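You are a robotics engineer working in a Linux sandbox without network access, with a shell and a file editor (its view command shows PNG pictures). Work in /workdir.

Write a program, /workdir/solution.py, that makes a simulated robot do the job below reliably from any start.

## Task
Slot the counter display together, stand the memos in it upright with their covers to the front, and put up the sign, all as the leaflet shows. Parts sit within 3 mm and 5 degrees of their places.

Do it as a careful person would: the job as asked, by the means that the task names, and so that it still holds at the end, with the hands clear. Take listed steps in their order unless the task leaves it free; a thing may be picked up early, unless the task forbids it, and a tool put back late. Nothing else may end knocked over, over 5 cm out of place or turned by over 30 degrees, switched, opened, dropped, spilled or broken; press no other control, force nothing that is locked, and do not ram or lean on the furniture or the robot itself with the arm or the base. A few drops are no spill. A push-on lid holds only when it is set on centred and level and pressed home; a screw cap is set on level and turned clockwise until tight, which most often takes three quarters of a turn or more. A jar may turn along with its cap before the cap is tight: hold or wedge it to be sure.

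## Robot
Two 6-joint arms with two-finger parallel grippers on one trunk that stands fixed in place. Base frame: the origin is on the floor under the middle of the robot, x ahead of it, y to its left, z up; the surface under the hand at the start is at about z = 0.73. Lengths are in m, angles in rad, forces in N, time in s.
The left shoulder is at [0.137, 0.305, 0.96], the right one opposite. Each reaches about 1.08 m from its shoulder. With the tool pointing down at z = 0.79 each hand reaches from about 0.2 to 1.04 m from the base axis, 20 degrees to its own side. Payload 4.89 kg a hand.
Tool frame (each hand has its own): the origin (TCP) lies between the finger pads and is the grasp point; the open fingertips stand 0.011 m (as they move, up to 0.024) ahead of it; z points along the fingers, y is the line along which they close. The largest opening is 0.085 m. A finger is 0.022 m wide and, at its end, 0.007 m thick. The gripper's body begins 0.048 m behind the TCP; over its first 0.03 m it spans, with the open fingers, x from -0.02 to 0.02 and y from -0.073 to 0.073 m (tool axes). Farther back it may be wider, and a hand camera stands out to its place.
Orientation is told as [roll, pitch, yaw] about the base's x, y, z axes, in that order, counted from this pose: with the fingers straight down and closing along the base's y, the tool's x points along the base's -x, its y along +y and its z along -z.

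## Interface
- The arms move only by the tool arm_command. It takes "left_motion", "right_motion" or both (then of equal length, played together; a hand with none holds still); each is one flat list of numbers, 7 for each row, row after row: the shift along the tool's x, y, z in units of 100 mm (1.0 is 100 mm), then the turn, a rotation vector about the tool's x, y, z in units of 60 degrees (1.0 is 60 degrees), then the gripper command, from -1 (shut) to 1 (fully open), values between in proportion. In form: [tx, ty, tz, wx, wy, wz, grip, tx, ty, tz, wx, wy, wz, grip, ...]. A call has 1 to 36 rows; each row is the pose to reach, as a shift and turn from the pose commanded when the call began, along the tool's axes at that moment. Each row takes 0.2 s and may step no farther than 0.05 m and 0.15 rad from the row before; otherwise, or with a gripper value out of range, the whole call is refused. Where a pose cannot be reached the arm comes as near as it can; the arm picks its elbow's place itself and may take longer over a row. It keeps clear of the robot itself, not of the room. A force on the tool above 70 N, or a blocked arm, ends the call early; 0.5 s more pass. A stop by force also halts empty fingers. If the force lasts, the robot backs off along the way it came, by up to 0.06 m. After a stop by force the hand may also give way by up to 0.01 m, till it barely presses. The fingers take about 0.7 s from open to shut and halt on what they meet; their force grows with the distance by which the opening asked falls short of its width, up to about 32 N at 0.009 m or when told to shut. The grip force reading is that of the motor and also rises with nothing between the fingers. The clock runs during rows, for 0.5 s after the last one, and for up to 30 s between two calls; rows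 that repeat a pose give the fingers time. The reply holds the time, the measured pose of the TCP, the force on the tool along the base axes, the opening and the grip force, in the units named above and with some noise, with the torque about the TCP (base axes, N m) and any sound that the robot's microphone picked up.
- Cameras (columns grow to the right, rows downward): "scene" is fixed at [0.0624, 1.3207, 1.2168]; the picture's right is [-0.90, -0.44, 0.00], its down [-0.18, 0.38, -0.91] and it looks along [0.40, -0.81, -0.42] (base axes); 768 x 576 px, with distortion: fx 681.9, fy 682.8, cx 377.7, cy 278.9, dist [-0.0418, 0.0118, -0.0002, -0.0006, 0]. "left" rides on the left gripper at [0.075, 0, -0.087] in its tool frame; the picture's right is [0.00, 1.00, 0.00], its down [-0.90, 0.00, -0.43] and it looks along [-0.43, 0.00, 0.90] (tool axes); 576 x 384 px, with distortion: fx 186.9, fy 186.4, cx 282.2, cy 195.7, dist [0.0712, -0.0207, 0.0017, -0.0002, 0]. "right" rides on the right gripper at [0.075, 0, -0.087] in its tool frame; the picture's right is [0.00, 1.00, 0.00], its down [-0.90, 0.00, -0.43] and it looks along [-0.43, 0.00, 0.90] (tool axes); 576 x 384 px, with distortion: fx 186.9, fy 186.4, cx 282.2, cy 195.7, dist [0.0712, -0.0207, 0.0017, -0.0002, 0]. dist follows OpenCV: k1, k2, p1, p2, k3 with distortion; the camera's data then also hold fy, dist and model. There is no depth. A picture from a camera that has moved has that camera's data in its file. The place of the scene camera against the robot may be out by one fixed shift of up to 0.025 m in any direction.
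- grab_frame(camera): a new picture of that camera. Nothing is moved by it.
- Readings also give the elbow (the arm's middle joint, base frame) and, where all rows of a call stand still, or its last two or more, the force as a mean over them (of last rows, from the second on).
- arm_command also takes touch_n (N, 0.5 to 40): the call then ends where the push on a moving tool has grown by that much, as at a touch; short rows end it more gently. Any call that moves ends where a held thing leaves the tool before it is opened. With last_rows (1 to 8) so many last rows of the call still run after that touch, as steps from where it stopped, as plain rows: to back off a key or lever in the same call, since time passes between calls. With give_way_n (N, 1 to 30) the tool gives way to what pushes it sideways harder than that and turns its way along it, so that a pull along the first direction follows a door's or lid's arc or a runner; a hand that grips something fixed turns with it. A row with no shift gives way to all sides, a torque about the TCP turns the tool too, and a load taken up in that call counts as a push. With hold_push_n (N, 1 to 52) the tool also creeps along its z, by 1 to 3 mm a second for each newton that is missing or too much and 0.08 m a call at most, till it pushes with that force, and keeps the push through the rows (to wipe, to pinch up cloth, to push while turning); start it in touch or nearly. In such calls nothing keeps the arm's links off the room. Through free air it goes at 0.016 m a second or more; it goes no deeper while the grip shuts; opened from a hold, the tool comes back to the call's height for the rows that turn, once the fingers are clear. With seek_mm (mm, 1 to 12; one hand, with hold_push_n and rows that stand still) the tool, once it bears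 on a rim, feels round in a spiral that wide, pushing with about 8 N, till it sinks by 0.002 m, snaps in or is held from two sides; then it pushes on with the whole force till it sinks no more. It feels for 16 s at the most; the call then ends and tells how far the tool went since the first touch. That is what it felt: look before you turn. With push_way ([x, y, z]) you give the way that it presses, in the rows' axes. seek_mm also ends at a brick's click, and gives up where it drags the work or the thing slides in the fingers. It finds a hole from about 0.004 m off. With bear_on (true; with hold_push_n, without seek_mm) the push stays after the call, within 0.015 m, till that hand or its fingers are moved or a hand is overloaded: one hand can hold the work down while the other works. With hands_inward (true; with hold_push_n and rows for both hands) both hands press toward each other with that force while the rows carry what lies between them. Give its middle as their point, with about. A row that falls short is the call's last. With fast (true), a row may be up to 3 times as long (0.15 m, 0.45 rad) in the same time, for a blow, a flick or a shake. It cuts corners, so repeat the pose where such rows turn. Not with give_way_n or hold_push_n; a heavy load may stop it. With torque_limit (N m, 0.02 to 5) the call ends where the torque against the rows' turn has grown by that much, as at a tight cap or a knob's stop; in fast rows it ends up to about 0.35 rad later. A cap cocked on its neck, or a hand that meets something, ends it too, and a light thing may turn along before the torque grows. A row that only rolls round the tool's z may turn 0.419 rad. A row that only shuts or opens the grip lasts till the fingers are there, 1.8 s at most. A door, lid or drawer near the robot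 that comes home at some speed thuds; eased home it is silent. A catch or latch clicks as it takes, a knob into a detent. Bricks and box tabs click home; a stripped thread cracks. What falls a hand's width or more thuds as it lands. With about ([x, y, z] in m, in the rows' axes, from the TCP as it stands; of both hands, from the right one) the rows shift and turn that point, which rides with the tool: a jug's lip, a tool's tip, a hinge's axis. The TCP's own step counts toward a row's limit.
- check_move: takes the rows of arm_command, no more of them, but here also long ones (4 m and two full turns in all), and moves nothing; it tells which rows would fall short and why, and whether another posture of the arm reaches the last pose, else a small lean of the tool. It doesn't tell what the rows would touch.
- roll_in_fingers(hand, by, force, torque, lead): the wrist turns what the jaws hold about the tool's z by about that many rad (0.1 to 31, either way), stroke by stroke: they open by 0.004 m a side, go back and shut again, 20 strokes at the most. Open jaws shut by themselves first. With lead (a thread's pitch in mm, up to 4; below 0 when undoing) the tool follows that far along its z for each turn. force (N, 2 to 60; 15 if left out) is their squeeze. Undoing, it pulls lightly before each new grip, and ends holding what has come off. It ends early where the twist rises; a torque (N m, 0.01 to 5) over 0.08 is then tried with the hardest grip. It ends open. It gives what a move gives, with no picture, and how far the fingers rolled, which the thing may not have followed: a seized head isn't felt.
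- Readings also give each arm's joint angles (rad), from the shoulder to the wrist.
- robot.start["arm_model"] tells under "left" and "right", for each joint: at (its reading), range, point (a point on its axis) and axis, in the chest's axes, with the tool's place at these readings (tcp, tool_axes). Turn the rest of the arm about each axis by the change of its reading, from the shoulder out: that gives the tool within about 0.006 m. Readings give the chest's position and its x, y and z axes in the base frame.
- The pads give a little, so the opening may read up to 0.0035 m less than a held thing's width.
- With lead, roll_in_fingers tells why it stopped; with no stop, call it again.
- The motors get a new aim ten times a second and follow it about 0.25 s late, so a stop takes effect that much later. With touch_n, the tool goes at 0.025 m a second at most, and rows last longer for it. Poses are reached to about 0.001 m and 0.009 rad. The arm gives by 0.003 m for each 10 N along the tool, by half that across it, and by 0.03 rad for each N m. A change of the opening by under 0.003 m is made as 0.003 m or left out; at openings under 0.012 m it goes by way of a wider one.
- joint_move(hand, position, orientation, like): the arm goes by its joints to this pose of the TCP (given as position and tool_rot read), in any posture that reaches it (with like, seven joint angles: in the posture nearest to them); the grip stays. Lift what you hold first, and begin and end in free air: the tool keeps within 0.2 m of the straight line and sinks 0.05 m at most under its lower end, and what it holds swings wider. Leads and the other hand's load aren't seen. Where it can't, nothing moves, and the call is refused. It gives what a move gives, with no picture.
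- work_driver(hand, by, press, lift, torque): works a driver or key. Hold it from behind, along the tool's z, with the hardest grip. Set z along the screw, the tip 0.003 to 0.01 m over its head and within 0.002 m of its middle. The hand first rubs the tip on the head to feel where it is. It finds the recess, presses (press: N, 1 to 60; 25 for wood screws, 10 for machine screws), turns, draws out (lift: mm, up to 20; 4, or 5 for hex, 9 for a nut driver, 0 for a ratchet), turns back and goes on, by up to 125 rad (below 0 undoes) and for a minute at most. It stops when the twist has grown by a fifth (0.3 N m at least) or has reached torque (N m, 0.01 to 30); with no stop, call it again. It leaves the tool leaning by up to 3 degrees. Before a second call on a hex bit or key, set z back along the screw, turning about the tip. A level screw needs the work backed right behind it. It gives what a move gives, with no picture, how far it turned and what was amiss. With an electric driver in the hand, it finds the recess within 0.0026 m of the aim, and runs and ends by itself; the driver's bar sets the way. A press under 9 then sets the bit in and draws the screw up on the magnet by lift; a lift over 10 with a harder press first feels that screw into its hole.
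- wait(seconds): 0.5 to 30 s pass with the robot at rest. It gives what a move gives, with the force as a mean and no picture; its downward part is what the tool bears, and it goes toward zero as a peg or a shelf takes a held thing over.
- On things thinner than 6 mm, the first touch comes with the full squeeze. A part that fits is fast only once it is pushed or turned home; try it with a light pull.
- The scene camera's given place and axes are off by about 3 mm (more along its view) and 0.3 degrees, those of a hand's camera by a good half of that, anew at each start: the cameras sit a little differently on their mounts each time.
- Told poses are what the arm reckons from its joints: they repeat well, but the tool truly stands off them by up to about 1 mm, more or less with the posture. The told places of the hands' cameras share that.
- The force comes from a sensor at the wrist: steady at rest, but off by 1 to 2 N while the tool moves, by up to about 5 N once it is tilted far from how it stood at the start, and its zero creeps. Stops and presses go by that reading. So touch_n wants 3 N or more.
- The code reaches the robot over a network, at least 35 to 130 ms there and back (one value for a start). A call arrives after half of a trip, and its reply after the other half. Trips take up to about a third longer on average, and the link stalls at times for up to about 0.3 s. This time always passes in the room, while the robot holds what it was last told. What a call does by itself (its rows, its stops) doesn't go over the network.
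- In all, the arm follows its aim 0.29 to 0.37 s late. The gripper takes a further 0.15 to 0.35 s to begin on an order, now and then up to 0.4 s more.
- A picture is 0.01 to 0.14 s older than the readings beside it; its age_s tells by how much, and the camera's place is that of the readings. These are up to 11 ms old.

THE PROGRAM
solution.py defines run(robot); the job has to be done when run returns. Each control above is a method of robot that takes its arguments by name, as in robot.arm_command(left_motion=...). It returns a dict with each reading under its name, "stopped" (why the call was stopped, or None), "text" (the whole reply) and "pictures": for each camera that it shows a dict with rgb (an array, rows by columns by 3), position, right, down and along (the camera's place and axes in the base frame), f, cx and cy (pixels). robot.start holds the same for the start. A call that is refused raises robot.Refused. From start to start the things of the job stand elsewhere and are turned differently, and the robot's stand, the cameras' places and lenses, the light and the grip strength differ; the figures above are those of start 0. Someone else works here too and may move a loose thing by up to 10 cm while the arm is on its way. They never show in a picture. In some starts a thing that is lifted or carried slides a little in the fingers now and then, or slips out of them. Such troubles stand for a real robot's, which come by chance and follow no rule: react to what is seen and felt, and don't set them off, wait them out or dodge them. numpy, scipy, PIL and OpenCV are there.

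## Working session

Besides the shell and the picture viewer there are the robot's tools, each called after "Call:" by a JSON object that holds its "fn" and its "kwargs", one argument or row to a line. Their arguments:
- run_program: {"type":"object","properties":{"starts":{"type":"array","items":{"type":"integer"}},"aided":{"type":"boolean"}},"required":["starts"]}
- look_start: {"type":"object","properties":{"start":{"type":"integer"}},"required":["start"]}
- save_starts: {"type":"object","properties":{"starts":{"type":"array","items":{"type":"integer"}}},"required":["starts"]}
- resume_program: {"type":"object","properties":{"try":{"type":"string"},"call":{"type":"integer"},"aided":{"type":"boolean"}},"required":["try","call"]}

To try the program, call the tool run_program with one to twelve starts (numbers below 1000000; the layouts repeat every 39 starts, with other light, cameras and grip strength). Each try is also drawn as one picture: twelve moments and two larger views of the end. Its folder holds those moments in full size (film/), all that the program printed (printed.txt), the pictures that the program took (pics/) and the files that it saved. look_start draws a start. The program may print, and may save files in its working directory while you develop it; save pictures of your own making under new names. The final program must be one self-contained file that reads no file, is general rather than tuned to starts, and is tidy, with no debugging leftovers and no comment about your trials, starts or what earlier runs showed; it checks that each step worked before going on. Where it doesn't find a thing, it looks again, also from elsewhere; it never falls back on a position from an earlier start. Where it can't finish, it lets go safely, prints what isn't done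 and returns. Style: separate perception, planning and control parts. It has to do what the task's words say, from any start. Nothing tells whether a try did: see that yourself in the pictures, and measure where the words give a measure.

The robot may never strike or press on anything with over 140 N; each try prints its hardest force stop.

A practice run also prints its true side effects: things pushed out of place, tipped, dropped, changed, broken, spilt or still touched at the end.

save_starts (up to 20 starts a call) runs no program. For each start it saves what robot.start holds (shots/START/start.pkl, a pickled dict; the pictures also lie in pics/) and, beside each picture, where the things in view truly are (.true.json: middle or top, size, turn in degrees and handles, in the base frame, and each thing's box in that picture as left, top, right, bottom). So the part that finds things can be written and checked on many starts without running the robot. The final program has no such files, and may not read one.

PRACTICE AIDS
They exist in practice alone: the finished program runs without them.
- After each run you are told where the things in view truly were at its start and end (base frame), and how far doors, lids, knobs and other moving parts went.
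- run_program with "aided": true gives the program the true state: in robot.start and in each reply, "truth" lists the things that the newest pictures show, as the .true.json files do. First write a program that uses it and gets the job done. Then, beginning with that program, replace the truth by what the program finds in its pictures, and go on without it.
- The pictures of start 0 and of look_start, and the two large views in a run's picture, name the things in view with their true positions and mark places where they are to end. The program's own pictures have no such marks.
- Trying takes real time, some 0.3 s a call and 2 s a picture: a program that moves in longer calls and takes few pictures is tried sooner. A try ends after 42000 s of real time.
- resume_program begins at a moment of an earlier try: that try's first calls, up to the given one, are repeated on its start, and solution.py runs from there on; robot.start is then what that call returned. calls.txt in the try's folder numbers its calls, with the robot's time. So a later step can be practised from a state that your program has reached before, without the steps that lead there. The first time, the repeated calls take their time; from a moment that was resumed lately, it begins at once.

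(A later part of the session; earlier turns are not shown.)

```bash
cd /workdir && cat src/g_control.py && sed -n 1,300p src/h_job.py
```

```text
# ======================================================================================
# Control
# ======================================================================================

ROW_SHIFT, ROW_TURN, MOST_ROWS = 0.04, 0.13, 36
THINNEST = 0.0008
RESTING, WORKING, WATCHING = "resting", "working", "watching"


class Trouble(Exception):
    """A move or a check did not go as planned."""


class Hand:
    """One arm: where it is told to be, where it reads itself to be, and what it holds."""

    def __init__(self, side, start):
        self.side = side
        self.arm = Arm(start["arm_model"][side], np.array(start["chest position"]))
        self.mount = Mount(spread(1.8, 1.8, 2.5, 0.18, 0.18, 0.18))
        self.frame = Body(None, np.eye(4))
        self.load, self.duty = None, RESTING
        self.read(start)
        self.aim, self.asked = self.pose, self.opening

    @property
    def pose(self):
        return self.frame.local

    @property
    def joints(self):
        return self.arm.joints(self.pose)

    def read(self, reply):
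        turn = Rotation.from_euler("xyz", reply[self.side + "_tool_rot"]).as_matrix() @ FINGERS_DOWN
        self.frame.local = pose(reply[self.side + "_position"], turn)
        self.opening = float(np.clip(reply[self.side + "_grip_width"], 0, WIDEST))
        self.force = np.array(reply[self.side + "_force"])

    def tool(self, loaded=True):
        """The gripper, with what it holds, in the tool frame."""
        load = [self.load.shape.boxes.at(self.load.local)] if loaded and self.load else []
        return Boxes.join([gripper_boxes(max(self.opening, self.asked)), *load])

    def pick(self):
        """How the hand holds its load."""
        return Pick(self, self.load, inv(self.load.local))

    def boxes(self, round_gripper, round_arm, at=None):
        """The gripper and the arm with these margins, where they are or at one or several tool poses."""
        at = self.pose if at is None else at
        return Boxes.join([gripper_boxes(self.opening).grown(round_gripper).at(at),
                           self.arm.links(self.arm.joints(at)).grown(round_arm)])


class Rig:
    """The robot's controls: rows of poses, the grip and the cameras."""

    def __init__(self, robot):
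        self.robot = robot
        self.hands = [Hand(side, robot.start) for side in ("left", "right")]
        self.scene_mount = Mount(spread(15, 15, 15, 0.4, 0.4, 0.4))
        self.calibrated = False
        self.dither = np.random.default_rng(0)

    def other(self, hand):
        return self.hands[hand is self.hands[0]]

    def view(self, hand, picture, firm=False):
        """A picture from a hand's camera, or with no hand from the scene camera."""
        mount = hand.mount if hand else self.scene_mount
        if self.calibrated:
            play = spread(0.5, 0.3, 0.3, 0.04, 0.04, 0.04) if firm else spread(1.3, 1.3, 1.3, *[0.1 if hand else 0.03] * 3)
            mount = Mount(play, mount.local, firm)
        boxes = [gripper_boxes(h.opening, with_camera=False).at(h.pose).grown(0.0007) if h is hand
                 else h.boxes(0.0015, 0.006) for h in self.hands]
        return View(picture, mount, Boxes.join(boxes))

    def look(self, hand=None, firm=False):
        camera = hand.side if hand else "scene"
        return self.view(hand, self.robot.grab_frame(camera=camera)["pictures"][camera], firm)

    def follow(self, hand, poses, opening=None, **options):
        """Lead the tool through the poses, one row each. Returns why it was stopped, if it was."""
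        hand.asked = hand.asked if opening is None else opening
        grip = float(np.clip(2 * hand.asked / WIDEST - 1, -1, 1))
        for first in range(0, len(poses), MOST_ROWS):
            batch = poses[first:first + MOST_ROWS]
            steps = [twist(inv(hand.aim) @ T) for T in batch]
            rows = [float(v) for s in steps for v in (*s[:3] / 0.1, *s[3:] / (60 * DEG), grip)]
            try:
                reply = self.robot.arm_command(**{hand.side + "_motion": rows}, **options)
            except self.robot.Refused as refusal:
                raise Trouble(f"a move was refused ({refusal})") from None
            for each in self.hands:
                each.read(reply)
            miss = twist(inv(hand.pose) @ batch[-1])
            astray = reply["stopped"] or norm(miss[:3]) > 0.004 or norm(miss[3:]) > 0.03
            hand.aim = hand.pose if astray else batch[-1]
            for each in self.hands:
                if each.load and each.opening < THINNEST:
                    raise Trouble(f"the {each.load.shape.name} has left the fingers")
            if reply["stopped"]:
                note('stopped', reply["stopped"], hand.force)
                return reply["stopped"]
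            if astray and any("out of reach" in name for name in reply):
                raise Trouble("the arm has fallen short of its aim")
        return None

    def go(self, hand, goal, step=ROW_SHIFT, **options):
        """Move the tool straight to a pose."""
        return self.follow(hand, line(hand.aim, goal, step, ROW_TURN), **options)

    def swing(self, hand, postures, **options):
        """Move the arm through joint postures."""
        poses = []
        for a, b in zip([hand.arm.joints(hand.aim)] + postures, postures):
            fine = hand.arm.tool(np.linspace(a, b, 41))
            steps = np.array([twist(D) for D in inv(fine[:-1]) @ fine[1:]])
            rows = 40 * max(norm(steps[:, :3], axis=1).max() / ROW_SHIFT, norm(steps[:, 3:], axis=1).max() / ROW_TURN)
            poses += list(hand.arm.tool(np.linspace(a, b, int(rows) + 2)[1:]))
        return self.follow(hand, poses, **options)

    def grip(self, hand, opening):
        """Open or shut the fingers where the hand is."""
        self.follow(hand, [hand.aim] * 4, opening)

    def settle(self, hand, goal, misfit, tries=8):
        """Bring the tool so near a pose that the misfit of its reading is under 1.

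        The arm comes to rest on a coarse grid of poses, so the aim is varied a little from try to try.
        """
        self.go(hand, goal, 0.02)
        bias, most = np.zeros(6), spread(2, 2, 2, 0.7, 0.7, 0.7)
        for k in range(tries):
            if misfit(hand.pose) < 1 + 0.15 * k:
                break
            bias = np.clip(bias + 0.5 * twist(inv(hand.pose) @ goal), -most, most)
            self.go(hand, goal @ untwist(bias + self.dither.uniform(-1, 1, 6) * spread(0.7, 0.3, 0, 0.15, 0.1, 0.1)))
        note('settle', k, misfit(hand.pose))

    def lower(self, hand, depth, touch):
        """Let the tool slowly straight down until it meets something. Returns whether it did."""
        return bool(self.go(hand, shifted(hand.aim, -depth * UP), 0.0015, touch_n=touch))

    def rub(self, hand, across, force):
        """Push straight down while the tool goes a little to and fro, then lift it. Returns how low it got."""
        poses = [shifted(hand.aim, k * MM * across) for k in (0, 0, 0, 1, 2, 3, 3, 1, -1, -2, -3, -3, -1, 0, 0, 0)]
        self.follow(hand, poses, hold_push_n=force, push_way=(-UP @ hand.aim[:3, :3]).tolist())
        lowest = hand.aim = hand.pose
        self.go(hand, shifted(lowest, 0.02 * UP), 0.01)
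        hand.aim = hand.pose
        return lowest[2, 3]


class Lookout:
    """Moves the arms about the room, and keeps the scene up to date with their cameras."""

    SCANS = ((("right", 0.42, -0.28, 0, 5), ("right", 0.62, -0.14, 0, 15), ("right", 0.42, 0.06, 0, 5),
              ("left", 0.36, 0.58, 0, 5), ("left", 0.54, 0.60, 0, 0), ("left", 0.64, 0.20, 0, 20), ("left", 0.45, 0.28, 0, 0)),
             (("left", 0.56, 0.42, 0, 10), ("left", 0.42, 0.72, 0, 0), ("left", 0.70, 0.26, 0, 10), ("left", 0.32, 0.40, 0, 15),
              ("right", 0.56, 0.04, 0, 10), ("right", 0.70, 0.0, -45, 15), ("right", 0.62, -0.32, 0, 0)))
    HIGH = 1.16

    def __init__(self, robot):
        self.rig, self.scene = Rig(robot), Scene()
        self.planner = Planner(self.scene, self.rig.hands)

    def take_route(self, hand, route, duty):
        if route is None:
            raise Trouble("there is no free way for the arm")
        hand.duty = WORKING
        if self.rig.swing(hand, route):
            raise Trouble("the arm was stopped on its way")
        hand.duty = duty

    def move(self, hand, goal):
        """Take a hand to a pose. The other one stays where it is, unless it is empty and bars the way."""
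        route, other = self.planner.route(hand, goal), self.rig.other(hand)
        if route is None and not other.load:
            self.park(other)
            route = self.planner.route(hand, goal)
        self.take_route(hand, route, WORKING)

    def park(self, hand):
        """Take a hand to its rest; the other one goes first if it bars the way."""
        if hand.duty is not RESTING:
            route, other = self.planner.route(hand, self.planner.rest(hand)), self.rig.other(hand)
            if route is None:
                self.take_route(other, self.planner.route(other, self.planner.rest(other)), RESTING)
                route = self.planner.route(hand, self.planner.rest(hand))
            self.take_route(hand, route, RESTING)

    def travel(self, hand, goal):
        """Take a hand to a pose, with the other one out of the way unless it holds something."""
        if not self.rig.other(hand).load:
            self.park(self.rig.other(hand))
        self.move(hand, goal)

    def post_watcher(self, worker, part, poses, tools):
        """Have the other hand's camera watch a part from the side, if it can."""
        helper = self.rig.other(worker)
        if helper.duty is not WATCHING:
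            helper.asked = WIDEST
            route = self.planner.watch_route(worker, part, poses, tools)
            note('watcher', route and mm(inv(poses[-1]) @ helper.arm.tool(route[-1]) @ pose(CAMERA_PLACE))[:3])
            if route:
                self.take_route(helper, route, WATCHING)

    def pictures(self, worker):
        """Views of the work from the hand that does it, from the one that watches and from the scene camera."""
        watchers = [hand for hand in self.rig.hands if hand.duty is WATCHING]
        return [self.rig.look(worker, firm=True)] + [self.rig.look(camera) for camera in watchers + [None]]

    def look_from(self, points, toward, distance=0.3):
        found = self.planner.overview(points, toward, distance)
        if found is None:
            return []
        self.travel(*found)
        return [self.rig.look(found[0])]

    def look_round(self, root):
        """Close views of a stand from its front and from its back."""
        points = Boxes.join(b.boxes for b in self.scene.group(root)).corners()
        return [view for toward in ((0.15, -0.6, 1), (-0.15, 0.6, 1))
                for view in self.look_from(points, root.pose[:3, :3] @ toward)]

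    def look_about(self, spot, turn=0.0):
        """Views of the table round a spot, from above and from four sides."""
        points = Boxes.drawn((-130, 130, -130, 130, 0, 60)).at(standing(*spot[:2], TABLE_Z)).corners()
        sides = [(0.6 * np.cos(angle), 0.6 * np.sin(angle), 1) for angle in turn + np.arange(4) * np.pi / 2]
        return [view for toward in [UP] + sides for view in self.look_from(points, toward, 0.32)]

    def get_up(self):
        """Calibrate the hands' cameras, and raise the arms from where they start."""
        rig = self.rig
        for hand in rig.hands:
            align_hand_camera(View(rig.robot.start["pictures"][hand.side], hand.mount, Boxes()), hand.pose)
            rig.go(hand, shifted(hand.aim, (self.HIGH - hand.aim[2, 3]) * UP))
        for hand in rig.hands[::-1]:
            rig.swing(hand, [hand.arm.joints(self.planner.rest(hand))])

    def scan(self, attempt):
        """Find the stands from high above, from other spots at each attempt. Returns the views."""
        hands, views = {hand.side: hand for hand in self.rig.hands}, []
        aside = 0.03 * min(attempt, 1) * np.array([np.cos(2.4 * attempt), np.sin(2.4 * attempt), 0])
        self.scene.forget()
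        for scan in self.SCANS:
            for side, x, y, yaw, tilt in scan:
                self.travel(hands[side], pointing(aside + (x, y, self.HIGH), yaw * DEG, tilt * DEG))
                views.append(self.rig.look(hands[side]))
            if self.scene.discover(views, max(0.52, 0.6 - 0.03 * attempt)):
                return views
        raise Trouble("not found: " + ", ".join(s.name for s in Scene.STANDS if s not in self.scene.stands))

    def survey(self, attempt):
        """Find everything, take a close look at the parts, and calibrate the scene camera."""
        scene, far, close, fixed = self.scene, self.scan(attempt), [], []
        scene.fit_all(far)
        for shape in (SHORT_RACK, LONG_RACK, UPRIGHT_RACK, BASE, RAIL_RACK):
            root = scene.stands[shape]
            views = self.look_round(root)
            if not scene.track(views, root, spread(15, 6, 0, 0, 0, 2)):
                self.relocate(root)
                far, views = [], self.look_round(root)
            close += views
            fixed.append(self.rig.look())
        scene.read_memos(close)
        scene.read_name_rail(close)
        scene.fit_all(far + close)
        note('mounts', *[mm(h.mount.local) for h in self.rig.hands], *scene.fitter.match(close, scene.bodies))
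        note('found', *[x for b in scene.stands.values() for x in (b.shape.name[:2], mm(b.local)[[0, 1, 5]].round(), scene.fitter.match(close, [b]).share)])
        for hand in self.rig.hands:
            self.park(hand)
        scene.align_camera(fixed + [self.rig.look()])
        self.rig.calibrated = True

    def relocate(self, root):
        """Find a stand that may have been moved, looking from one place after another. Returns whether it has."""
        before = root.pose
        views = [self.rig.look()] if self.rig.calibrated else []
        for k, toward in enumerate(((-0.3, 0.4, 1), (-0.3, -0.4, 1), (0.1, 0, 1), (-0.8, 0, 1))):
            views += self.look_from(root.boxes.corners(), toward, 0.42)
            if k and self.scene.find_again(views, root):
                self.scene.track(views, root)
                return norm(carry(root.pose @ inv(before), root.boxes.corners()) - root.boxes.corners(), axis=1).max() > 0.006
        raise Trouble(f"the {root.shape.name} is not to be found")

    def confirm(self, views, root):
        """Bring a stand up to date. If the views do not show it, find it and have the step planned anew."""
        if not self.scene.track(views, root):
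            if self.relocate(root):
                raise Trouble(f"the {root.shape.name} has been moved")
            self.scene.good_share[root.shape] *= 0.8
            raise Trouble(f"the {root.shape.name} was hard to see")

    def watch(self, views):
        """If the views do not show all stands where they were, find them and have the step planned anew."""
        for root, share in self.scene.out_of_place(views):
            least, self.scene.least_share[root.shape] = self.scene.least_share[root.shape], 0.8 * share
            if self.relocate(root):
                self.scene.least_share[root.shape] = least
                raise Trouble(f"the {root.shape.name} has been moved")
            raise Trouble(f"the {root.shape.name} was hard to see")


class Job(Lookout):
    """Works through the leaflet's steps: look, plan, move, check."""

    TRIES = 10
    PULL = 7
    PRESSES = (14, 14, 18, 22, 26, 30, 34, 34)
    HELD_PLAY = spread(1, 0.15, 1, 0.2, 0.7, 0.2)
    RACK_SLACK = (0.7, 0.35)
    NUDGES = ((0, 0), (0, 0), (0, 1), (0, -1), (1, 0), (-1, 0), (0, 0), (0, 2), (0, -2))

    def __init__(self, robot):
        super().__init__(robot)
        self.steps = leaflet_steps()
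        self.lost = {}

    def holder(self):
        return next((hand for hand in self.rig.hands if hand.load), None)

    def close_on(self, pick, goal):
        """Bring the open fingers from near by over a part, and shut them on it."""
        rig, hand, part = self.rig, pick.hand, pick.part
        if rig.go(hand, goal, 0.01, touch_n=5):
            raise Trouble("the fingers met something")
        rig.settle(hand, goal, lambda tool: norm(twist(inv(goal) @ tool) / spread(3, 0.6, 3, 0.6, 1, 0.6)))
        rig.grip(hand, 0)
        note('gripped', hand.opening * 1000, hand.force, mm(inv(goal) @ hand.pose))
        if hand.opening < THINNEST:
            raise Trouble("the fingers shut on nothing")
        held = inv(pick.grasp) @ untwist(twist(pick.grasp @ inv(hand.pose) @ part.pose) * IN_PLANE)
        part.hand_to(hand.frame, self.HELD_PLAY)
        part.local = part.seat = held
        hand.load = part

    def approach(self, pick):
        """Bring a hand over the part that it is to take, and look. Returns the last view."""
        hand, part = pick.hand, pick.part
        root = part.lineage()[-1]
        hand.asked = HANDLING[part.shape].approach * MM
        self.travel(hand, self.planner.highest(hand, squared(part) @ pick.grasp, 0.09))
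        views = self.pictures(hand)
        self.confirm(views[:1], root)
        self.watch(views)
        if self.rig.go(hand, shifted(squared(part) @ pick.grasp, Planner.LIFT * UP), 0.02, touch_n=5):
            raise Trouble("the hand met something")
        view = self.rig.look(hand, firm=True)
        self.confirm([view], root)
        return view

    def take(self, pick, step, attempt):
        """Take a part out of its rack, or out of the display where it sits badly."""
        rig, scene, hand, part = self.rig, self.scene, pick.hand, pick.part
        before = self.approach(pick)
        stand, seat, play = part.parent, part.seat, part.play
        step.origin = step.origin or (stand, seat, play)
        others = [b for b in scene.group(stand) if b is not part]
        shown = scene.fitter.match([before], others)
        goal, lean = squared(part) @ pick.grasp, twist(inv(seat) @ part.local)[4]
        note('lean', mm(inv(seat) @ part.local))
        self.close_on(pick, goal)
        if part.shape is SIGN:
            # Leaning outward, the post wedges in its hole and lifts the light rack.
            rig.go(hand, part.pose @ pose((0, 0, 0.01), (0, (-1.5 - attempt % 2) * DEG - lean, 0))
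                   @ pose((0, 0, -0.01)) @ inv(part.local))
        lifted = shifted(hand.aim, (step.entry + 0.006 if stand.shape is BASE else Planner.LIFT) * UP)
        held_back = rig.go(hand, lifted, 0.008, touch_n=self.PULL)
        after = rig.look(hand, firm=True)
        scene.track([after], stand, spread(4, 4, 0, 0, 0, 1.5))
        still = scene.fitter.match([after], others)
        note('lifted', hand.force, *shown, *still)
        if held_back or still.share < 0.4 * shown.share:
            rig.go(hand, goal, 0.005, touch_n=self.PULL + 3)
            self.let_go(hand, stand, seat, play)
            raise Trouble(f"the part holds fast in the {stand.shape.name}")

    def put_back(self, hand, step):
        """Return the held part to its rack."""
        part, (stand, seat, play) = hand.load, step.origin
        mouth = stand.shape.boxes.corners()[:, 2].max() - seat[2, 3] + 0.004
        self.bring(hand, stand, seat, mouth)
        self.hover(hand, stand.pose @ seat @ pose((mouth + 0.006) * UP))
        for nudge in self.NUDGES:
            self.sight(hand, stand, clear=True)
            self.aim(hand, stand.pose @ seat @ pose(mouth * UP), self.RACK_SLACK, nudge)
            self.rig.lower(hand, mouth, 4)
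            self.sight(hand, stand, clear=False)
            if (inv(stand.pose @ seat) @ part.pose)[2, 3] < mouth / 2:
                self.let_go(hand, stand, seat, play)
                return
            self.withdraw(hand)
        raise Trouble("the part does not go back into its rack")

    def let_go(self, hand, stand, seat, play):
        """Leave the held part in a seat of a stand, and draw the hand up."""
        part, hand.load = hand.load, None
        part.parent, part.local, part.seat, part.play = stand, seat, seat, play
        self.rig.grip(hand, HANDLING[part.shape].release * MM)
        self.rig.go(hand, self.planner.highest(hand, hand.aim, 0.04), 0.012)

    def find_load(self, views, hand):
        """Find how the part now sits in the fingers. Returns how far it has slid or turned there."""
        part, span = hand.load, spread(10, 0, 14, 0, 8, 0)
        before, pivot = part.boxes.corners(), pose(inv(part.local)[:3, 3])
        if self.scene.locate(views, part, span, pivot) < 0.58:
            slips = [pivot @ pose(turn=turn * DEG * Y) @ inv(pivot) @ pose(-drop * MM * Z)
                     for turn in (-40, -24, -10, 0, 10, 24, 40) for drop in (0, 16)]
            self.scene.locate(views, part, span, pivot, part.local @ slips)
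        part.seat = part.local
        return norm(part.boxes.corners() - before, axis=1).max()

    def hand_over(self, giver, step):
        """Pass the part to the other hand, if that can then bring it to its seat. Returns whether it did."""
        meeting = self.planner.meeting(giver.pick(), step)
        if meeting is None:
            return False
        rig, (held_out, pick), part = self.rig, meeting, giver.load
        note('handover', mm(held_out), mm(pick.grasp))
        self.travel(giver, held_out)
        pick.hand.asked = HANDLING[part.shape].approach * MM
        self.travel(pick.hand, backed(part.pose @ pick.grasp, 0.05)[0])
        part.play = spread(1, 1, 1, 0.3, 0.7, 0.3)
        self.find_load(self.pictures(pick.hand), giver)
        rig.go(pick.hand, backed(part.pose @ pick.grasp, 0.035)[0])
        self.close_on(pick, part.pose @ pick.grasp)
        giver.load = None
        rig.grip(giver, HANDLING[part.shape].approach * MM)
        rig.go(giver, backed(giver.aim, 0.05)[0], 0.015)
        return True

    def sight(self, hand, stand, clear):
        """Measure the held part against a stand. Returns how far it has moved in the fingers.

        Only while it is clear of everything is a stand searched for that is not where it was.
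        """
        views = self.pictures(hand)
        if clear:
            self.confirm(views, stand)
            self.watch(views)
        else:
            self.scene.track(views, stand)
        moved = self.find_load(views, hand)
        self.scene.fit(views, self.scene.group(stand) + [hand.load])
        note('held', moved * 1000, mm(inv(hand.load.seat) @ hand.load.local))
        return moved

    def setting(self, hand, step, *seats):
        setting = self.planner.setting(hand.pick(), step, seats=seats)
        if setting is None:
            raise Trouble("the part cannot be brought to its seat as it is held")
        return setting
```

```bash
cd /workdir && sed -n 300,620p src/h_job.py
```

```text
        return setting

    def bring(self, hand, stand, seat, entry):
        """Bring the held part over a seat of a stand, and look at it there with the other hand watching."""
        part, seat = hand.load, stand.pose @ seat
        top = max(b.boxes.corners()[:, 2].max() for b in self.scene.group(stand))
        self.travel(hand, self.planner.highest(hand, seat @ inv(part.local), top + 0.025 - seat[2, 3]))
        poses = np.array([part.pose, *raised(seat, entry, 0)])
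        self.post_watcher(hand, part, poses, poses @ inv(part.local))
        self.sight(hand, stand, clear=True)

    def hover(self, hand, over):
        """Bring the held part from high up to a pose just over a seat."""
        if self.rig.go(hand, over @ inv(hand.load.local), 0.01, touch_n=4):
            raise Trouble("the part met something over its seat")

    def height(self, step):
        """How high the step's part stands over its seat."""
        return (inv(self.scene.stands[BASE].pose @ step.home) @ step.part.pose)[2, 3]

    def aim(self, hand, aimed, slack, nudge):
        """Set the held part, within a slack in millimetres, at a pose over a slot or a nudge beside it."""
        part, slack = hand.load, np.array(slack) * MM
        points, aimed = part.shape.boxes.corners() * (1, 0, 0.5), aimed @ pose((*(1.5 * slack * nudge), 0))
        self.rig.settle(hand, aimed @ inv(part.local),
                        lambda tool: (abs(carry(inv(aimed) @ tool @ part.local, points) - points)[:, :2] / slack).max())
        note('aimed', nudge, mm(inv(aimed) @ part.pose))

    def slide(self, hand, step, goal):
        """Move the held part along its way in to a height, and look. Returns whether it went as it should."""
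        fit, start, base = FITS[step.shape], self.height(step), self.scene.stands[BASE]
        seat = base.pose @ step.home
        planned = seat @ step.way_in(start)
        error = twist(inv(planned) @ hand.load.pose) * fit.steer * (start < step.entry)
        way = np.linspace(start, goal, int(abs(start - goal) / 0.0015) + 2)[1:]
        shares = ramp(abs(way - start), 0, min(0.004, abs(goal - start)))
        self.rig.follow(hand, [seat @ step.way_in(h) @ untwist(-share * error) @ inv(planned) @ hand.aim
                               for h, share in zip(way, shares)], touch_n=fit.push if goal < start else self.PULL)
        moved = self.sight(hand, base, clear=False)
        note('slid', goal * 1000, mm(inv(base.pose @ step.home) @ hand.load.pose), hand.force, moved * 1000)
        return moved < 0.003 and self.height(step) < start - 0.0015

    def insert(self, hand, step, early):
        """Lower the part into its seat from halt to halt. Returns whether it got far enough to be let go."""
        fit = FITS[step.shape]
        goals = [halt * MM for halt in fit.halts if halt * MM > early + 0.004] + [early or -0.004]

        def descend():
            for goal in goals:
                while self.height(step) > max(goal + 0.003, 0.0012):
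                    if not self.slide(hand, step, goal):
                        return

        descend()
        for _ in range(fit.lifts):
            if fit.engaged * MM < self.height(step) < step.entry - 0.01:
                self.slide(hand, step, self.height(step) + 0.014)
                descend()
        return self.height(step) < fit.engaged * MM

    def withdraw(self, hand):
        """Lift a hand straight up until it is clear of everything. A part that holds fast is left behind."""
        start, heights = hand.aim, np.arange(0, 0.13, 0.004)
        gaps = hand.tool().gaps_at(raised(start, *heights), self.scene.obstacles([hand.load]), 0.01)
        clear = self.planner.highest(hand, start, heights[gaps < 0.003].max(initial=0) + 0.008)
        if self.rig.go(hand, clear, 0.005, touch_n=self.PULL) and hand.load:
            self.rig.go(hand, start, 0.003, touch_n=self.PULL + 3)
            self.lose(hand.load)
            raise Trouble("the part holds fast")

    def misfit(self, step):
        """How far each corner of the step's part is from its place, in the seat's axes."""
        corners = step.shape.boxes.corners()
        return carry(inv(step.home) @ step.part.local, corners) - corners

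    def press(self, step, force, avoid):
        """Push the part down with the shut fingertips: a rail at its higher end, or across from a spot to avoid.

        Returns the hand that did it, the spot along the part, and how high the part was felt to stand there.
        """
        part, rig = step.part, self.rig
        slope = (inv(step.home) @ part.local)[2, 0]
        end = np.clip(slope / 0.012, -1, 1) if avoid is None else -np.copysign(1, avoid)
        x = {UPRIGHT: 0.019, RAIL: 0.1 * end, NAME_RAIL: 0.1 * end}.get(part.shape, 0)
        depth = np.clip(self.height(step) + slope * x, 0, 0.014)
        found = self.planner.pressing(part, x, depth)
        if found is None:
            raise Trouble("there is no room to press the part home")
        hand, tool = found
        hand.asked = 0
        (self.move if hand.duty is WORKING else self.travel)(hand, shifted(tool, 0.02 * UP))
        rig.settle(hand, shifted(tool, 0.008 * UP), lambda now: norm((now - tool)[:2, 3]) / 0.001)
        rig.lower(hand, 0.01 + depth + force * 0.0003, force)
        spot = (inv(part.pose) @ tool)[0, 3]
        level = tool[2, 3] - self.height(step) - slope * spot
        felt = hand.pose[2, 3] - level
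        if part.shape in (RAIL, NAME_RAIL) and felt > 0.006:
            # The rail may rest on a tooth beside its notch.
            note('rub', felt * 1000)
            across = np.copysign(1, -self.misfit(step)[:, 1].mean()) * (part.parent.pose @ step.home)[:3, 1]
            felt = rig.rub(hand, across, force) - level
        note('pressed', hand.side, force, 'at', spot * 1000, 'felt', felt * 1000, hand.force)
        part.local = part.seat = shifted(step.home, max(felt, 0) * UP)
        rig.go(hand, self.planner.highest(hand, tool, 0.02), 0.015)
        return hand, spot, felt

    @staticmethod
    def least_share(part):
        """The share of its edges by which a part counts as seen. A memo's edges line up with its neighbours'."""
        return 0.5 if part.shape is MEMO else 0.36

    def inspect(self, views, step):
        """Find the step's part in the display, in or over its seat. Returns whether it is to be seen there."""
        part, span = step.part, FITS[step.shape].search
        share = self.scene.locate(views, part, span, pose(part.shape.boxes.corners().mean(0)),
                                  raised(step.home, 0, span[2]), step.home[2, 3])
        part.seat = part.local
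        note('sits', part.shape.name, share, self.misfit(step).mean(0) * 1000, self.misfit(step)[:, 2].max() * 1000, mm(inv(step.home) @ part.local)[3:])
        return share > self.least_share(part)

    def sits_well(self, step, height):
        """Whether the part is in its place, and less than a height over it. A snug slot holds it square."""
        error = untwist(twist(inv(step.home) @ step.part.local) * (IN_PLANE if FITS[step.shape].snug else 1))
        middle = step.shape.boxes.corners()[:, 2].max() / 2 * UP
        return (self.misfit(step)[:, 2].max() < height and norm((carry(error, middle) - middle)[:2]) < 0.003
                and norm(twist(error)[3:]) < 4 * DEG)

    def set_in(self, hand, step, attempt):
        """Put the held part in its seat."""
        base = self.scene.stands[BASE]
        step.home = self.setting(hand, step).seat
        self.bring(hand, base, step.home, step.entry)
        self.hover(hand, base.pose @ self.setting(hand, step, step.home).seat @ step.way_in(step.entry + 0.006))
        for nudge in self.NUDGES[3 * (attempt % 3):][:3]:
            self.sight(hand, base, clear=True)
            early = self.setting(hand, step, step.home).early
            self.aim(hand, base.pose @ step.home @ step.way_in(step.entry + 0.004), FITS[step.shape].slack, nudge)
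            if self.insert(hand, step, early):
                self.let_go(hand, base, inv(base.pose) @ step.part.pose, FITS[step.shape].play)
                return
            self.withdraw(hand)
        raise Trouble("the part does not go in")

    def finish(self, hand, step):
        """Look at the part in the display, and press it down for as long as it stands too high.

        The more presses in a row have felt it to be down, the higher it may look in the pictures.
        """
        part, fit, down = step.part, FITS[step.shape], []
        for force in (*self.PRESSES, None):
            self.post_watcher(hand, part, part.pose[None], hand.pose[None])
            views = self.pictures(hand)
            self.scene.track(views, part.parent)
            if not self.inspect(views, step):
                self.lose(part)
                raise Trouble("the part is not to be seen in its place")
            allowed = (0.0009 if fit.snug else 0.002, 0.002, 0.0035, np.inf)[min(len(down), 3)]
            if self.sits_well(step, allowed if force else max(allowed, 0.003)):
                part.local, part.seat = step.home if fit.snug else part.local, step.home
                return
            if not force or self.height(step) > (fit.engaged + 1) * MM:
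                break
            hand, spot, felt = self.press(step, force, down[-1] if down else None)
            down = down + [spot] if abs(felt) < 0.002 else []
        step.stuck = not any(later.done for later in self.steps[self.steps.index(step):])
        raise Trouble("the part does not sit in its place")

    def shift_base(self):
        """Slide the base a little where that brings its seats within easy reach."""
        base, rig = self.scene.stands[BASE], self.rig
        move = self.planner.base_move([step for step in self.steps if not step.done])
        if move is None:
            return
        (pick, goal), hand = move, move[0].hand
        note('shift', hand.side, mm(pick.grasp), mm(inv(base.pose) @ goal))
        self.approach(pick)
        self.close_on(pick, base.pose @ pick.grasp)
        try:
            rig.go(hand, shifted(hand.aim, 0.005 * UP))
            rig.go(hand, shifted(goal @ inv(base.local), 0.005 * UP), 0.008)
            rig.go(hand, goal @ inv(base.local), 0.002)
        finally:
            self.let_go(hand, None, standing(*base.pose[:2, 3], TABLE_Z, heading(base.pose)), None)
        self.confirm(self.pictures(hand), base)

    def lose(self, part):
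        """Take note that a part has to be looked for."""
        note('DROP', part.shape.name, mm(part.pose))
        self.lost[part] = part.pose
        self.scene.bodies.remove(part)
        for hand in self.rig.hands:
            hand.load = None if hand.load is part else hand.load

    def find_lost(self, step):
        """Find the step's part where it may have dropped to: in its rack or in the display."""
        part, base = step.part, self.scene.stands[BASE]
        places = [step.origin, (base, step.home, FITS[step.shape].play)]
        for stand, seat, play in sorted(places, key=lambda at: norm((at[0].pose @ at[1] - self.lost[part])[:2, 3])):
            views = self.look_round(stand) + [self.rig.look()]
            self.confirm(views, stand)
            part.parent, part.local, part.seat, part.play = stand, seat, seat, play
            if (self.inspect(views, step) if stand is base else
                    self.scene.locate(views, part, spread(10, 0, 14, 0, 8, 0), floor=seat[2, 3]) > 0.36):
                self.scene.bodies.append(part)
                del self.lost[part]
                return
        raise Trouble("the part is not to be found")

    def fetch(self, step, attempt):
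        """Take a part for the step."""
        kind = step.shape, step.colour
        parts = [step.part] if step.part else [b for b in self.scene.unused() if (b.shape, b.colour) == kind]
        pick, step.stuck = self.planner.fetch(step, parts), False
        if pick is None:
            raise Trouble("no hand can bring the part to its seat")
        note('==', step.name, pick.hand.side, mm(pick.grasp))
        step.part = pick.part
        step.picks.append(pick)
        self.take(pick, step, attempt)

    def carry_out(self, step, attempt):
        """Go on with a step from wherever it stands."""
        if step.part in self.lost:
            self.find_lost(step)
        placed = step.part and step.part.parent is self.scene.stands[BASE] and not step.stuck
        if self.holder() is None and not placed:
            self.fetch(step, attempt)
        if self.holder() and self.planner.setting(self.holder().pick(), step) is None:
            if not self.hand_over(self.holder(), step):
                self.put_back(self.holder(), step)
                raise Trouble("the part has to be taken anew")
        hand = self.holder() or next((hand for hand in self.rig.hands if hand.duty is WORKING), self.rig.hands[0])
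        if hand.load:
            self.set_in(hand, step, attempt)
        self.finish(hand, step)
        step.done = True

    def recover(self):
        """Take note of a part that has slipped out, and get the hands free of whatever they have run into."""
        for hand in self.rig.hands:
            if hand.load and hand.opening < THINNEST:
                self.lose(hand.load)
        for hand in self.rig.hands:
            if hand.duty is WORKING:
                if not hand.load:
                    self.rig.grip(hand, max(hand.asked, 0.016))
                self.withdraw(hand)

    def insist(self, name, action):
        """Try something until it works. Returns whether it did."""
        for attempt in range(self.TRIES):
            try:
                note('STATE', _keep(self))
                if attempt:
                    self.recover()
                action(attempt)
                return True
            except (Trouble, ValueError) as trouble:
                print(f"{name}: {trouble}")
                note('TROUBLE', name, trouble)
        return False

    def assemble(self):
        """Work through the steps that are still open, in their order. Returns whether all were done."""
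        return all(step.done or self.insist(step.name, lambda attempt: self.carry_out(step, attempt))
                   for step in self.steps)

    def review(self):
        """Look the display over, and open the steps again whose parts are no longer to be seen in it."""
        base = self.scene.stands[BASE]
        views = self.look_round(base) + [self.rig.look()]
        self.confirm(views, base)
        for step in self.steps:
            share, count = self.scene.fitter.match(views, [step.part])
            note('review', step.name, share, count)
            step.done = count < 30 or share > 0.85 * self.least_share(step.part)

    def clear_away(self):
        """Put back what is still in a hand, and take both hands to their rests."""
        if self.holder():
            self.put_back(self.holder(), next(step for step in self.steps if not step.done))
        for hand in self.rig.hands:
            self.park(hand)

    def do(self):
        self.get_up()
        if self.insist("survey", self.survey):
            self.insist("base", lambda attempt: self.shift_base())
            if self.assemble() and self.insist("last look", lambda attempt: self.review()):
                self.assemble()
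        self.insist("clearing away", lambda attempt: self.clear_away())
        left = [step.name for step in self.steps if not step.done]
        print("Not done: " + ", ".join(left) if left else "The display is complete.")


def run(robot):
    Job(robot).do()
```

```bash
cd /workdir && cat t44.py x_drop.py dv.py harness.py state.py mkres.py x_go.py ed.py; ls runs | tail -22
```

```text
from dv import *
import dv,re
dv.note=lambda *a:None
def cases(pat='023_start*'):
    for f in sorted(glob.glob('runs/'+pat)):
        for l in open(f+'/notes.txt'):
            m=re.match(r'\[\d+\] fallen (.*) \| (\d+) (\d+)',l)
            if m: yield f[5:],m[1],int(m[2]),int(m[3])
def load(folder,name,a,b):
    job=restored(folder,a); rp=job.rig.robot
    views=[view_at(job,k,False) for k in range(a+1,b+1) if rp.log[k][0]=='grab_frame']
    step=next(s for s in job.steps if s.name==name)
    return job,step,views
if __name__=='__main__':
    ims=[]
    for c in cases():
        job,step,views=load(*c); p=job.lost[step.part][:3,3].copy(); p[2]=.78
        v=views[1]; x,y=v.project(p[None])[0].astype(int)
        im=cv2.getRectSubPix(v.rgb[...,::-1].copy(),(190,160),(float(x),float(y))); cv2.putText(im,'%d %s'%(len(ims),c[0][9:]),(2,12),0,.45,(0,0,255),1); ims.append(im)
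    tile(ims,'v/a.jpg',W=1520)


def _drop(job, step, rng, wild):
    hand = job.holder()
    T = job.planner.highest(hand, hand.aim, rng.uniform(0.02, 0.055))
    job.rig.go(hand, T, 0.02)
    P = hand.load.pose
    D = pose((rng.normal() * .003, rng.choice([-1, 1]) * rng.uniform(.002, .004 + .008 * wild), 0), rng.normal(size=3) * DEG * (1 + 3 * wild, 2, 1 + 3 * wild))
    goal = P @ D @ inv(hand.load.local)
    if job.planner.strain(hand, goal[None]) < 12: job.rig.go(hand, goal, 0.02, touch_n=4)
    note('dropping', step.name, mm(D))
    job.rig.grip(hand, 0.03); job.rig.robot.wait(seconds=1.5)
    job.lose(step.part)

def _do(job):
    rng = np.random.default_rng(int(abs(job.rig.robot.start['pictures']['scene']['f']) * 1000))
    job.get_up(); job.survey(0)
    S = job.steps
    for step in (S[8], S[0], S[4 + rng.integers(2)], S[9], S[17]):
        try:
            if step is S[9]:
                parts = [b for b in job.scene.unused() if b.shape is MEMO and b.parent is not S[8].origin[0]]
                step.colour = max(parts, key=lambda b: abs(b.seat[1, 3])).colour
                step.part = max(parts, key=lambda b: abs(b.seat[1, 3]))
            job.fetch(step, 0)
            _drop(job, step, rng, rng.uniform())
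            note('STATE', _keep(job)); first = len(_ROBOT.log)
            job.look_about(job.lost[step.part][:3, 3], heading(job.lost[step.part])); job.rig.look()
            note('fallen', step.name, '|', first - 1, len(_ROBOT.log) - 1)
        except Trouble as t:
            note('TROUBLE', t); job.recover()
            if job.holder(): break
Job.do = _do
"""offline helpers"""
import glob,json,os,pickle,sys
import numpy as np,cv2
for f in sorted(glob.glob('/workdir/src/[a-z]_*.py')): exec(compile(open(f).read(),f,'exec'))
np.set_printoptions(precision=2,suppress=True,linewidth=170)
CAM_NOM=pose([0.075,0,-0.087],np.array([[0,1,0],[-0.9026,0,-0.4304],[-0.4304,0,0.9026]]).T)
def loadpic(f):
    f=f.replace('.png',''); d=json.load(open(f+'.json')); d['rgb']=cv2.imread(f+'.png')[...,::-1].copy(); return d
def mkview(f,mount,opening=0.085):
    v=View(loadpic(f),mount,Boxes())
    if 'scene' not in f: v.robot_boxes=gripper_boxes(opening,False).at(v.told@inv(CAM_NOM)).grown(0.001)
    return v
def draw(view,fitter,bodies,scale=3,crop=True,gain=1.0,pad=15):
    im=cv2.resize(np.clip(view.rgb[...,::-1]*float(gain),0,255).astype(np.uint8),None,fx=scale,fy=scale,interpolation=cv2.INTER_CUBIC); px=[]
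    for t in fitter.traces([view],bodies):
        t.look(2); o,w=t.nearest(0.8); px.append(t.pixels)
        for p,ww in zip(t.pixels,w):
            q=(p+0.5)*scale-0.5
            cv2.circle(im,(int(q[0]*16),int(q[1]*16)),14,(0,255,0) if ww>0.4 else (255,0,255),-1,cv2.LINE_AA,4)
    if crop and px:
        px=np.concatenate(px); a=np.maximum(px.min(0)-pad,0).astype(int)*scale; b=(px.max(0)+pad).astype(int)*scale
        im=im[int(a[1]):int(b[1]),int(a[0]):int(b[0])]
    return im
def tile(ims,out,W=1800):
    rows=[];cur=[];w=0
    for im in ims:
        if w+im.shape[1]>W and cur: rows.append(cur);cur=[];w=0
        cur.append(im[:,:W]);w+=im.shape[1]
    rows.append(cur); R=[]
    for r in rows:
        h=max(i.shape[0] for i in r); x=np.hstack([cv2.copyMakeBorder(i,0,h-i.shape[0],0,0,0) for i in r]); R.append(cv2.copyMakeBorder(x,0,0,0,W-x.shape[1],0))
    cv2.imwrite(out,np.vstack(R),[1,90])
def mm(T): t=twist(T); return np.r_[t[:3]*1000,t[3:]/DEG]
def filled(rack):
    L=[]
    for sh,T in RACK_SEATS[rack.shape]:
        b=Body(sh,T,rack); b.seat=T; L.append(b)
    return L

class Replay:
    """a robot that plays back a logged try"""
    class Refused(Exception): pass
    def __init__(s,folder):
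        s.folder=folder; s.log=pickle.load(open(folder+'/log.pkl','rb')); s.k=0
        s.files=[f for f in sorted(glob.glob(folder+'/pics/*.png'),key=lambda f:int(f.split('/')[-1].split('_')[0])) if '/000_' not in f]; s.index={}
        n=0
        for k,(name,kw,r) in enumerate(s.log):
            if name=='grab_frame': s.index[k]=s.files[n] if n<len(s.files) else None; n+=1
        s.start=s.fill(0)
    def fill(s,k):
        r=dict(s.log[k][2])
        if r.get('pictures'): r['pictures']={c:{**p,'rgb':cv2.imread(s.index[k] if k else f'{s.folder}/pics/000_{c}.png')[...,::-1].copy()} for c,p in r['pictures'].items()}
        return r
    def __getattr__(s,name):
        def call(**kw):
            s.k+=1
            if s.k>=len(s.log): raise EOFError
            assert s.log[s.k][0]==name,(s.k,name,s.log[s.k][0])
            return s.fill(s.k)
        return call

def logged_views(folder,first=0,last=10**9):
    """all views of a logged try: list of (call, camera, View), and the rig"""
    rp=Replay(folder); rig=Rig(rp); out=[]; H={h.side:h for h in rig.hands}
    for k,(name,kw,r) in enumerate(rp.log):
        if k>last: break
        if 'left_position' in r:
            for h in rig.hands: h.read(r)
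        if r.get('pictures') and k>=first:
            for c,p in rp.fill(k)['pictures'].items(): out.append((k,c,rig.view(H.get(c),p)))
    return out,rig
def onplane(v,px,z):
    K=np.array([[v.focal[0],0,v.centre[0]],[0,v.focal[1],v.centre[1]],[0,0,1]])
    d=v.pose[:3,:3]@np.r_[cv2.undistortPoints(np.array([[px]],float),K,v.dist)[0,0],1]; return v.pose[:3,3]+d*(z-v.pose[2,3])/d[2]
def truth_world(i):
    """approximate poses (x,y,yaw) of base and racks from the truth of shots/i (short rack: 3 of its memos only)"""
    from tr import things
    T=things(i%39); W={}
    def of(n): return [t for t in T if t['name']==n]
    def st(c,yaw): return standing(c[0],c[1],.73,yaw*DEG)
    b=of('display base')[0]; W[BASE]=st(b['centre'],b['yaw'])
    u=of('slotted upright'); W[UPRIGHT_RACK]=st(np.mean([t['centre'] for t in u],0),u[0]['yaw']+90)
    n=of('name rail')[0]; W[RAIL_RACK]=st(np.mean([t['centre'] for t in [n]+of('slotted rail')],0),n['yaw'])
    m=of('pocket memo'); g=[[m[0]]]
    for it in range(3):
        for t in m:
            for o in g[0]:
                d=carry(inv(st(o['centre'],o['yaw'])),t['centre'])
                if t not in g[0] and abs(d[0])<.004 and abs(o['yaw']-t['yaw'])<2: g[0].append(t)
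    g.append([t for t in m if t not in g[0]]); g.sort(key=len)
    for sh,L in zip((SHORT_RACK,LONG_RACK),g):
        F=st(L[0]['centre'],L[0]['yaw']); y=carry(inv(F),[t['centre'] for t in L])[:,1]
        W[sh]=F@pose((0,(y.min()+y.max())/2 if sh is LONG_RACK else y.min()+.063,0))
    return W

def note(*a): print(*a)

def restored(folder,call):
    """a Job in the state that a logged try had at a call (no robot behind it)"""
    exec(open('/workdir/state.py').read(),globals()); rp=Replay('runs/'+folder); job=Job(rp); rp.k=call
    st=pickle.load(open('runs/'+folder+'/states.pkl','rb'))
    if call not in st: sys.exit(str(sorted(st)))
    r=next(rp.log[k][2] for k in range(call,-1,-1) if 'left_position' in rp.log[k][2])
    for h in job.rig.hands: h.read(r)
    _restore(job,st[call]); return job

def view_at(job,k,firm=True,old=False):
    rig=job.rig; rp=rig.robot
    r=next(rp.log[j][2] for j in range(k,-1,-1) if 'left_position' in rp.log[j][2])
    for h in rig.hands: h.read(r)
    (c,p),=rp.fill(k)['pictures'].items()
    if old: p['cx']+=.5; p['cy']+=.5
    return rig.view({h.side:h for h in rig.hands}.get(c),p,firm and c!='scene')


import pickle as _pickle, traceback as _tb, time as _time
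_run = run
class _Logged:
    def __init__(s, robot):
        s._r = robot; s.log = []; s.Refused = robot.Refused; s.start = robot.start; s._add('start', {}, robot.start)
    def _add(s, name, kw, r):
        r = dict(r)
        if r.get('pictures'): r['pictures'] = {c: {k: v for k, v in p.items() if k != 'rgb'} for c, p in r['pictures'].items()}
        s.log.append((name, kw, r))
    def __getattr__(s, name):
        def call(**kw):
            r = getattr(s._r, name)(**kw); s._add(name, kw, r); return r
        return call
_NOTES = []
def note(*a):
    _NOTES.append(f'[{len(_ROBOT.log)-1}] ' + ' '.join(np.array2string(x, precision=2, suppress_small=True, max_line_width=200) if isinstance(x, np.ndarray) else f'{x:.2f}' if isinstance(x, float) else str(x) for x in a))
def run(robot):
    global _ROBOT
    _ROBOT = _Logged(robot); t = _time.time()
    try: _run(_ROBOT)
    except Exception: print(_tb.format_exc()[-300:]); note(_tb.format_exc())
    finally:
        note('real', _time.time() - t, 'cpu', _time.process_time())
        _pickle.dump(_ROBOT.log, open('log.pkl', 'wb')); _pickle.dump(_STATES, open('states.pkl', 'wb')); open('notes.txt', 'w').write('\n'.join(_NOTES) + '\n')
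def mm(T): t = twist(T); return np.r_[t[:3] * 1000, t[3:] / DEG]
def _snap(job):
    sc = job.scene; B = list(sc.bodies) + [b for b in job.lost if b not in sc.bodies]
    frames = [h.frame for h in job.rig.hands]
    def ref(b): return None if b is None else ('hand', frames.index(b)) if b in frames else ('body', B.index(b))
    return dict(bodies=[(b.shape.name, b.local, b.seat, b.play, ref(b.parent), b.colour, b in sc.bodies) for b in B],
                stands={s.name: B.index(b) for s, b in sc.stands.items()},
                hands=[(h.mount.local, ref(h.load), h.duty, h.aim, h.asked) for h in job.rig.hands],
                scene=job.rig.scene_mount.local, calibrated=job.rig.calibrated,
                fallen=[(B.index(b), T) for b, T in job.lost.items()],
                steps=[(ref(s.part), s.origin and (ref(s.origin[0]),) + tuple(s.origin[1:]), s.done, getattr(s, 'home', s.seat), getattr(s, 'stuck', False)) for s in job.steps])
def _restore(job, d):
    S = {s.name: s for s in (BASE, UPRIGHT, MEMO, SIGN, LEAFLET, NAME_RAIL, RAIL, UPRIGHT_RACK, RAIL_RACK, LONG_RACK, SHORT_RACK)}
    B = [Body(S[r[0]], r[1]) for r in d['bodies']]
    def get(r): return None if r is None else job.rig.hands[r[1]].frame if r[0] == 'hand' else B[r[1]]
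    for b, r in zip(B, d['bodies']): b.seat, b.play, b.parent, b.colour = r[2], r[3], get(r[4]), r[5]
    job.scene.bodies[:] = [b for b, r in zip(B, d['bodies']) if r[6]]
    job.scene.stands.update({S[n]: B[k] for n, k in d['stands'].items()})
    for h, r in zip(job.rig.hands, d['hands']): h.mount.local, h.load, h.duty, h.aim, h.asked = r[0], get(r[1]), {x: x for x in (RESTING, WORKING, WATCHING)}[r[2]], r[3], r[4]
    job.rig.scene_mount.local, job.rig.calibrated = d['scene'], d['calibrated']
    job.lost.update({B[k]: T for k, T in d['fallen']})
    for s, r in zip(job.steps, d['steps']): s.part, s.origin, s.done, s.home, s.stuck = get(r[0]), r[1] and (get(r[1][0]),) + tuple(r[1][1:]), r[2], *(r[3:] or (s.seat, False))
_STATES = {}
def _keep(job): _STATES[len(_ROBOT.log) - 1] = _snap(job); return ''
"""mkres.py folder:call ... [script.py] : solution.py that restores the state at one of these calls and runs script's go(job) (default: job.assemble())"""
import sys,pickle,glob,base64
L=[]; script='def go(job): job.assemble()\n'
for a in sys.argv[1:]:
    if a.endswith('.py'): script=open(a).read(); continue
    folder,k=a.split(':'); folder='runs/'+folder; k=int(k); st=pickle.load(open(folder+'/states.pkl','rb'))
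    if k not in st: sys.exit('have '+str(sorted(st)))
    log=pickle.load(open(folder+'/log.pkl','rb')); start=log[0][2]
    r=next(log[j][2] for j in range(k,-1,-1) if 'left_position' in log[j][2])
    L.append((st[k],{x:start[x] for x in ('arm_model','chest position')},list(r['left_position'])+list(r['right_position'])))
src=''.join(open(f).read() for f in sorted(glob.glob('src/[a-z]_*.py')))+script
src+='''
def run(robot):
    import pickle, base64
    if 'left_position' not in robot.start:
        robot.start.update(robot.wait(seconds=0.5))
    here = np.r_[robot.start['left_position'], robot.start['right_position']]
    state, model, _ = min(pickle.loads(base64.b64decode(%r)), key=lambda e: norm(here - e[2]))
    robot.start.update(model)
    job = Job(robot); _restore(job, state); go(job)
'''%base64.b64encode(pickle.dumps(L))
open('solution.py','w').write(src+open('state.py').read()+open('harness.py').read())
def go(job):
    step = next(s for s in job.steps if not s.done)
    print(job.insist(step.name, lambda attempt: job.carry_out(step, attempt)))
def sub(f,a,b,n=1):
    s=open('src/'+f.replace('.py','')+'.py').read(); assert s.count(a)>=1,(f,a); open('src/'+f.replace('.py','')+'.py','w').write(s.replace(a,b) if n==0 else s.replace(a,b,n))
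def cut(f,a,b,new):
    s=open('src/'+f.replace('.py','')+'.py').read(); i=s.index(a); j=s.index(b,i) if b else len(s); open('src/'+f.replace('.py','')+'.py','w').write(s[:i]+new+s[j:])
020_start266
021_start249
022_start278
022_start282
022_start287
022_start291
022_start292
022_start295
022_start299
022_start301
022_start306
022_start308
022_start310
022_start311
023_start10
023_start13
023_start2
023_start23
023_start27
023_start31
023_start6
023_start8
```

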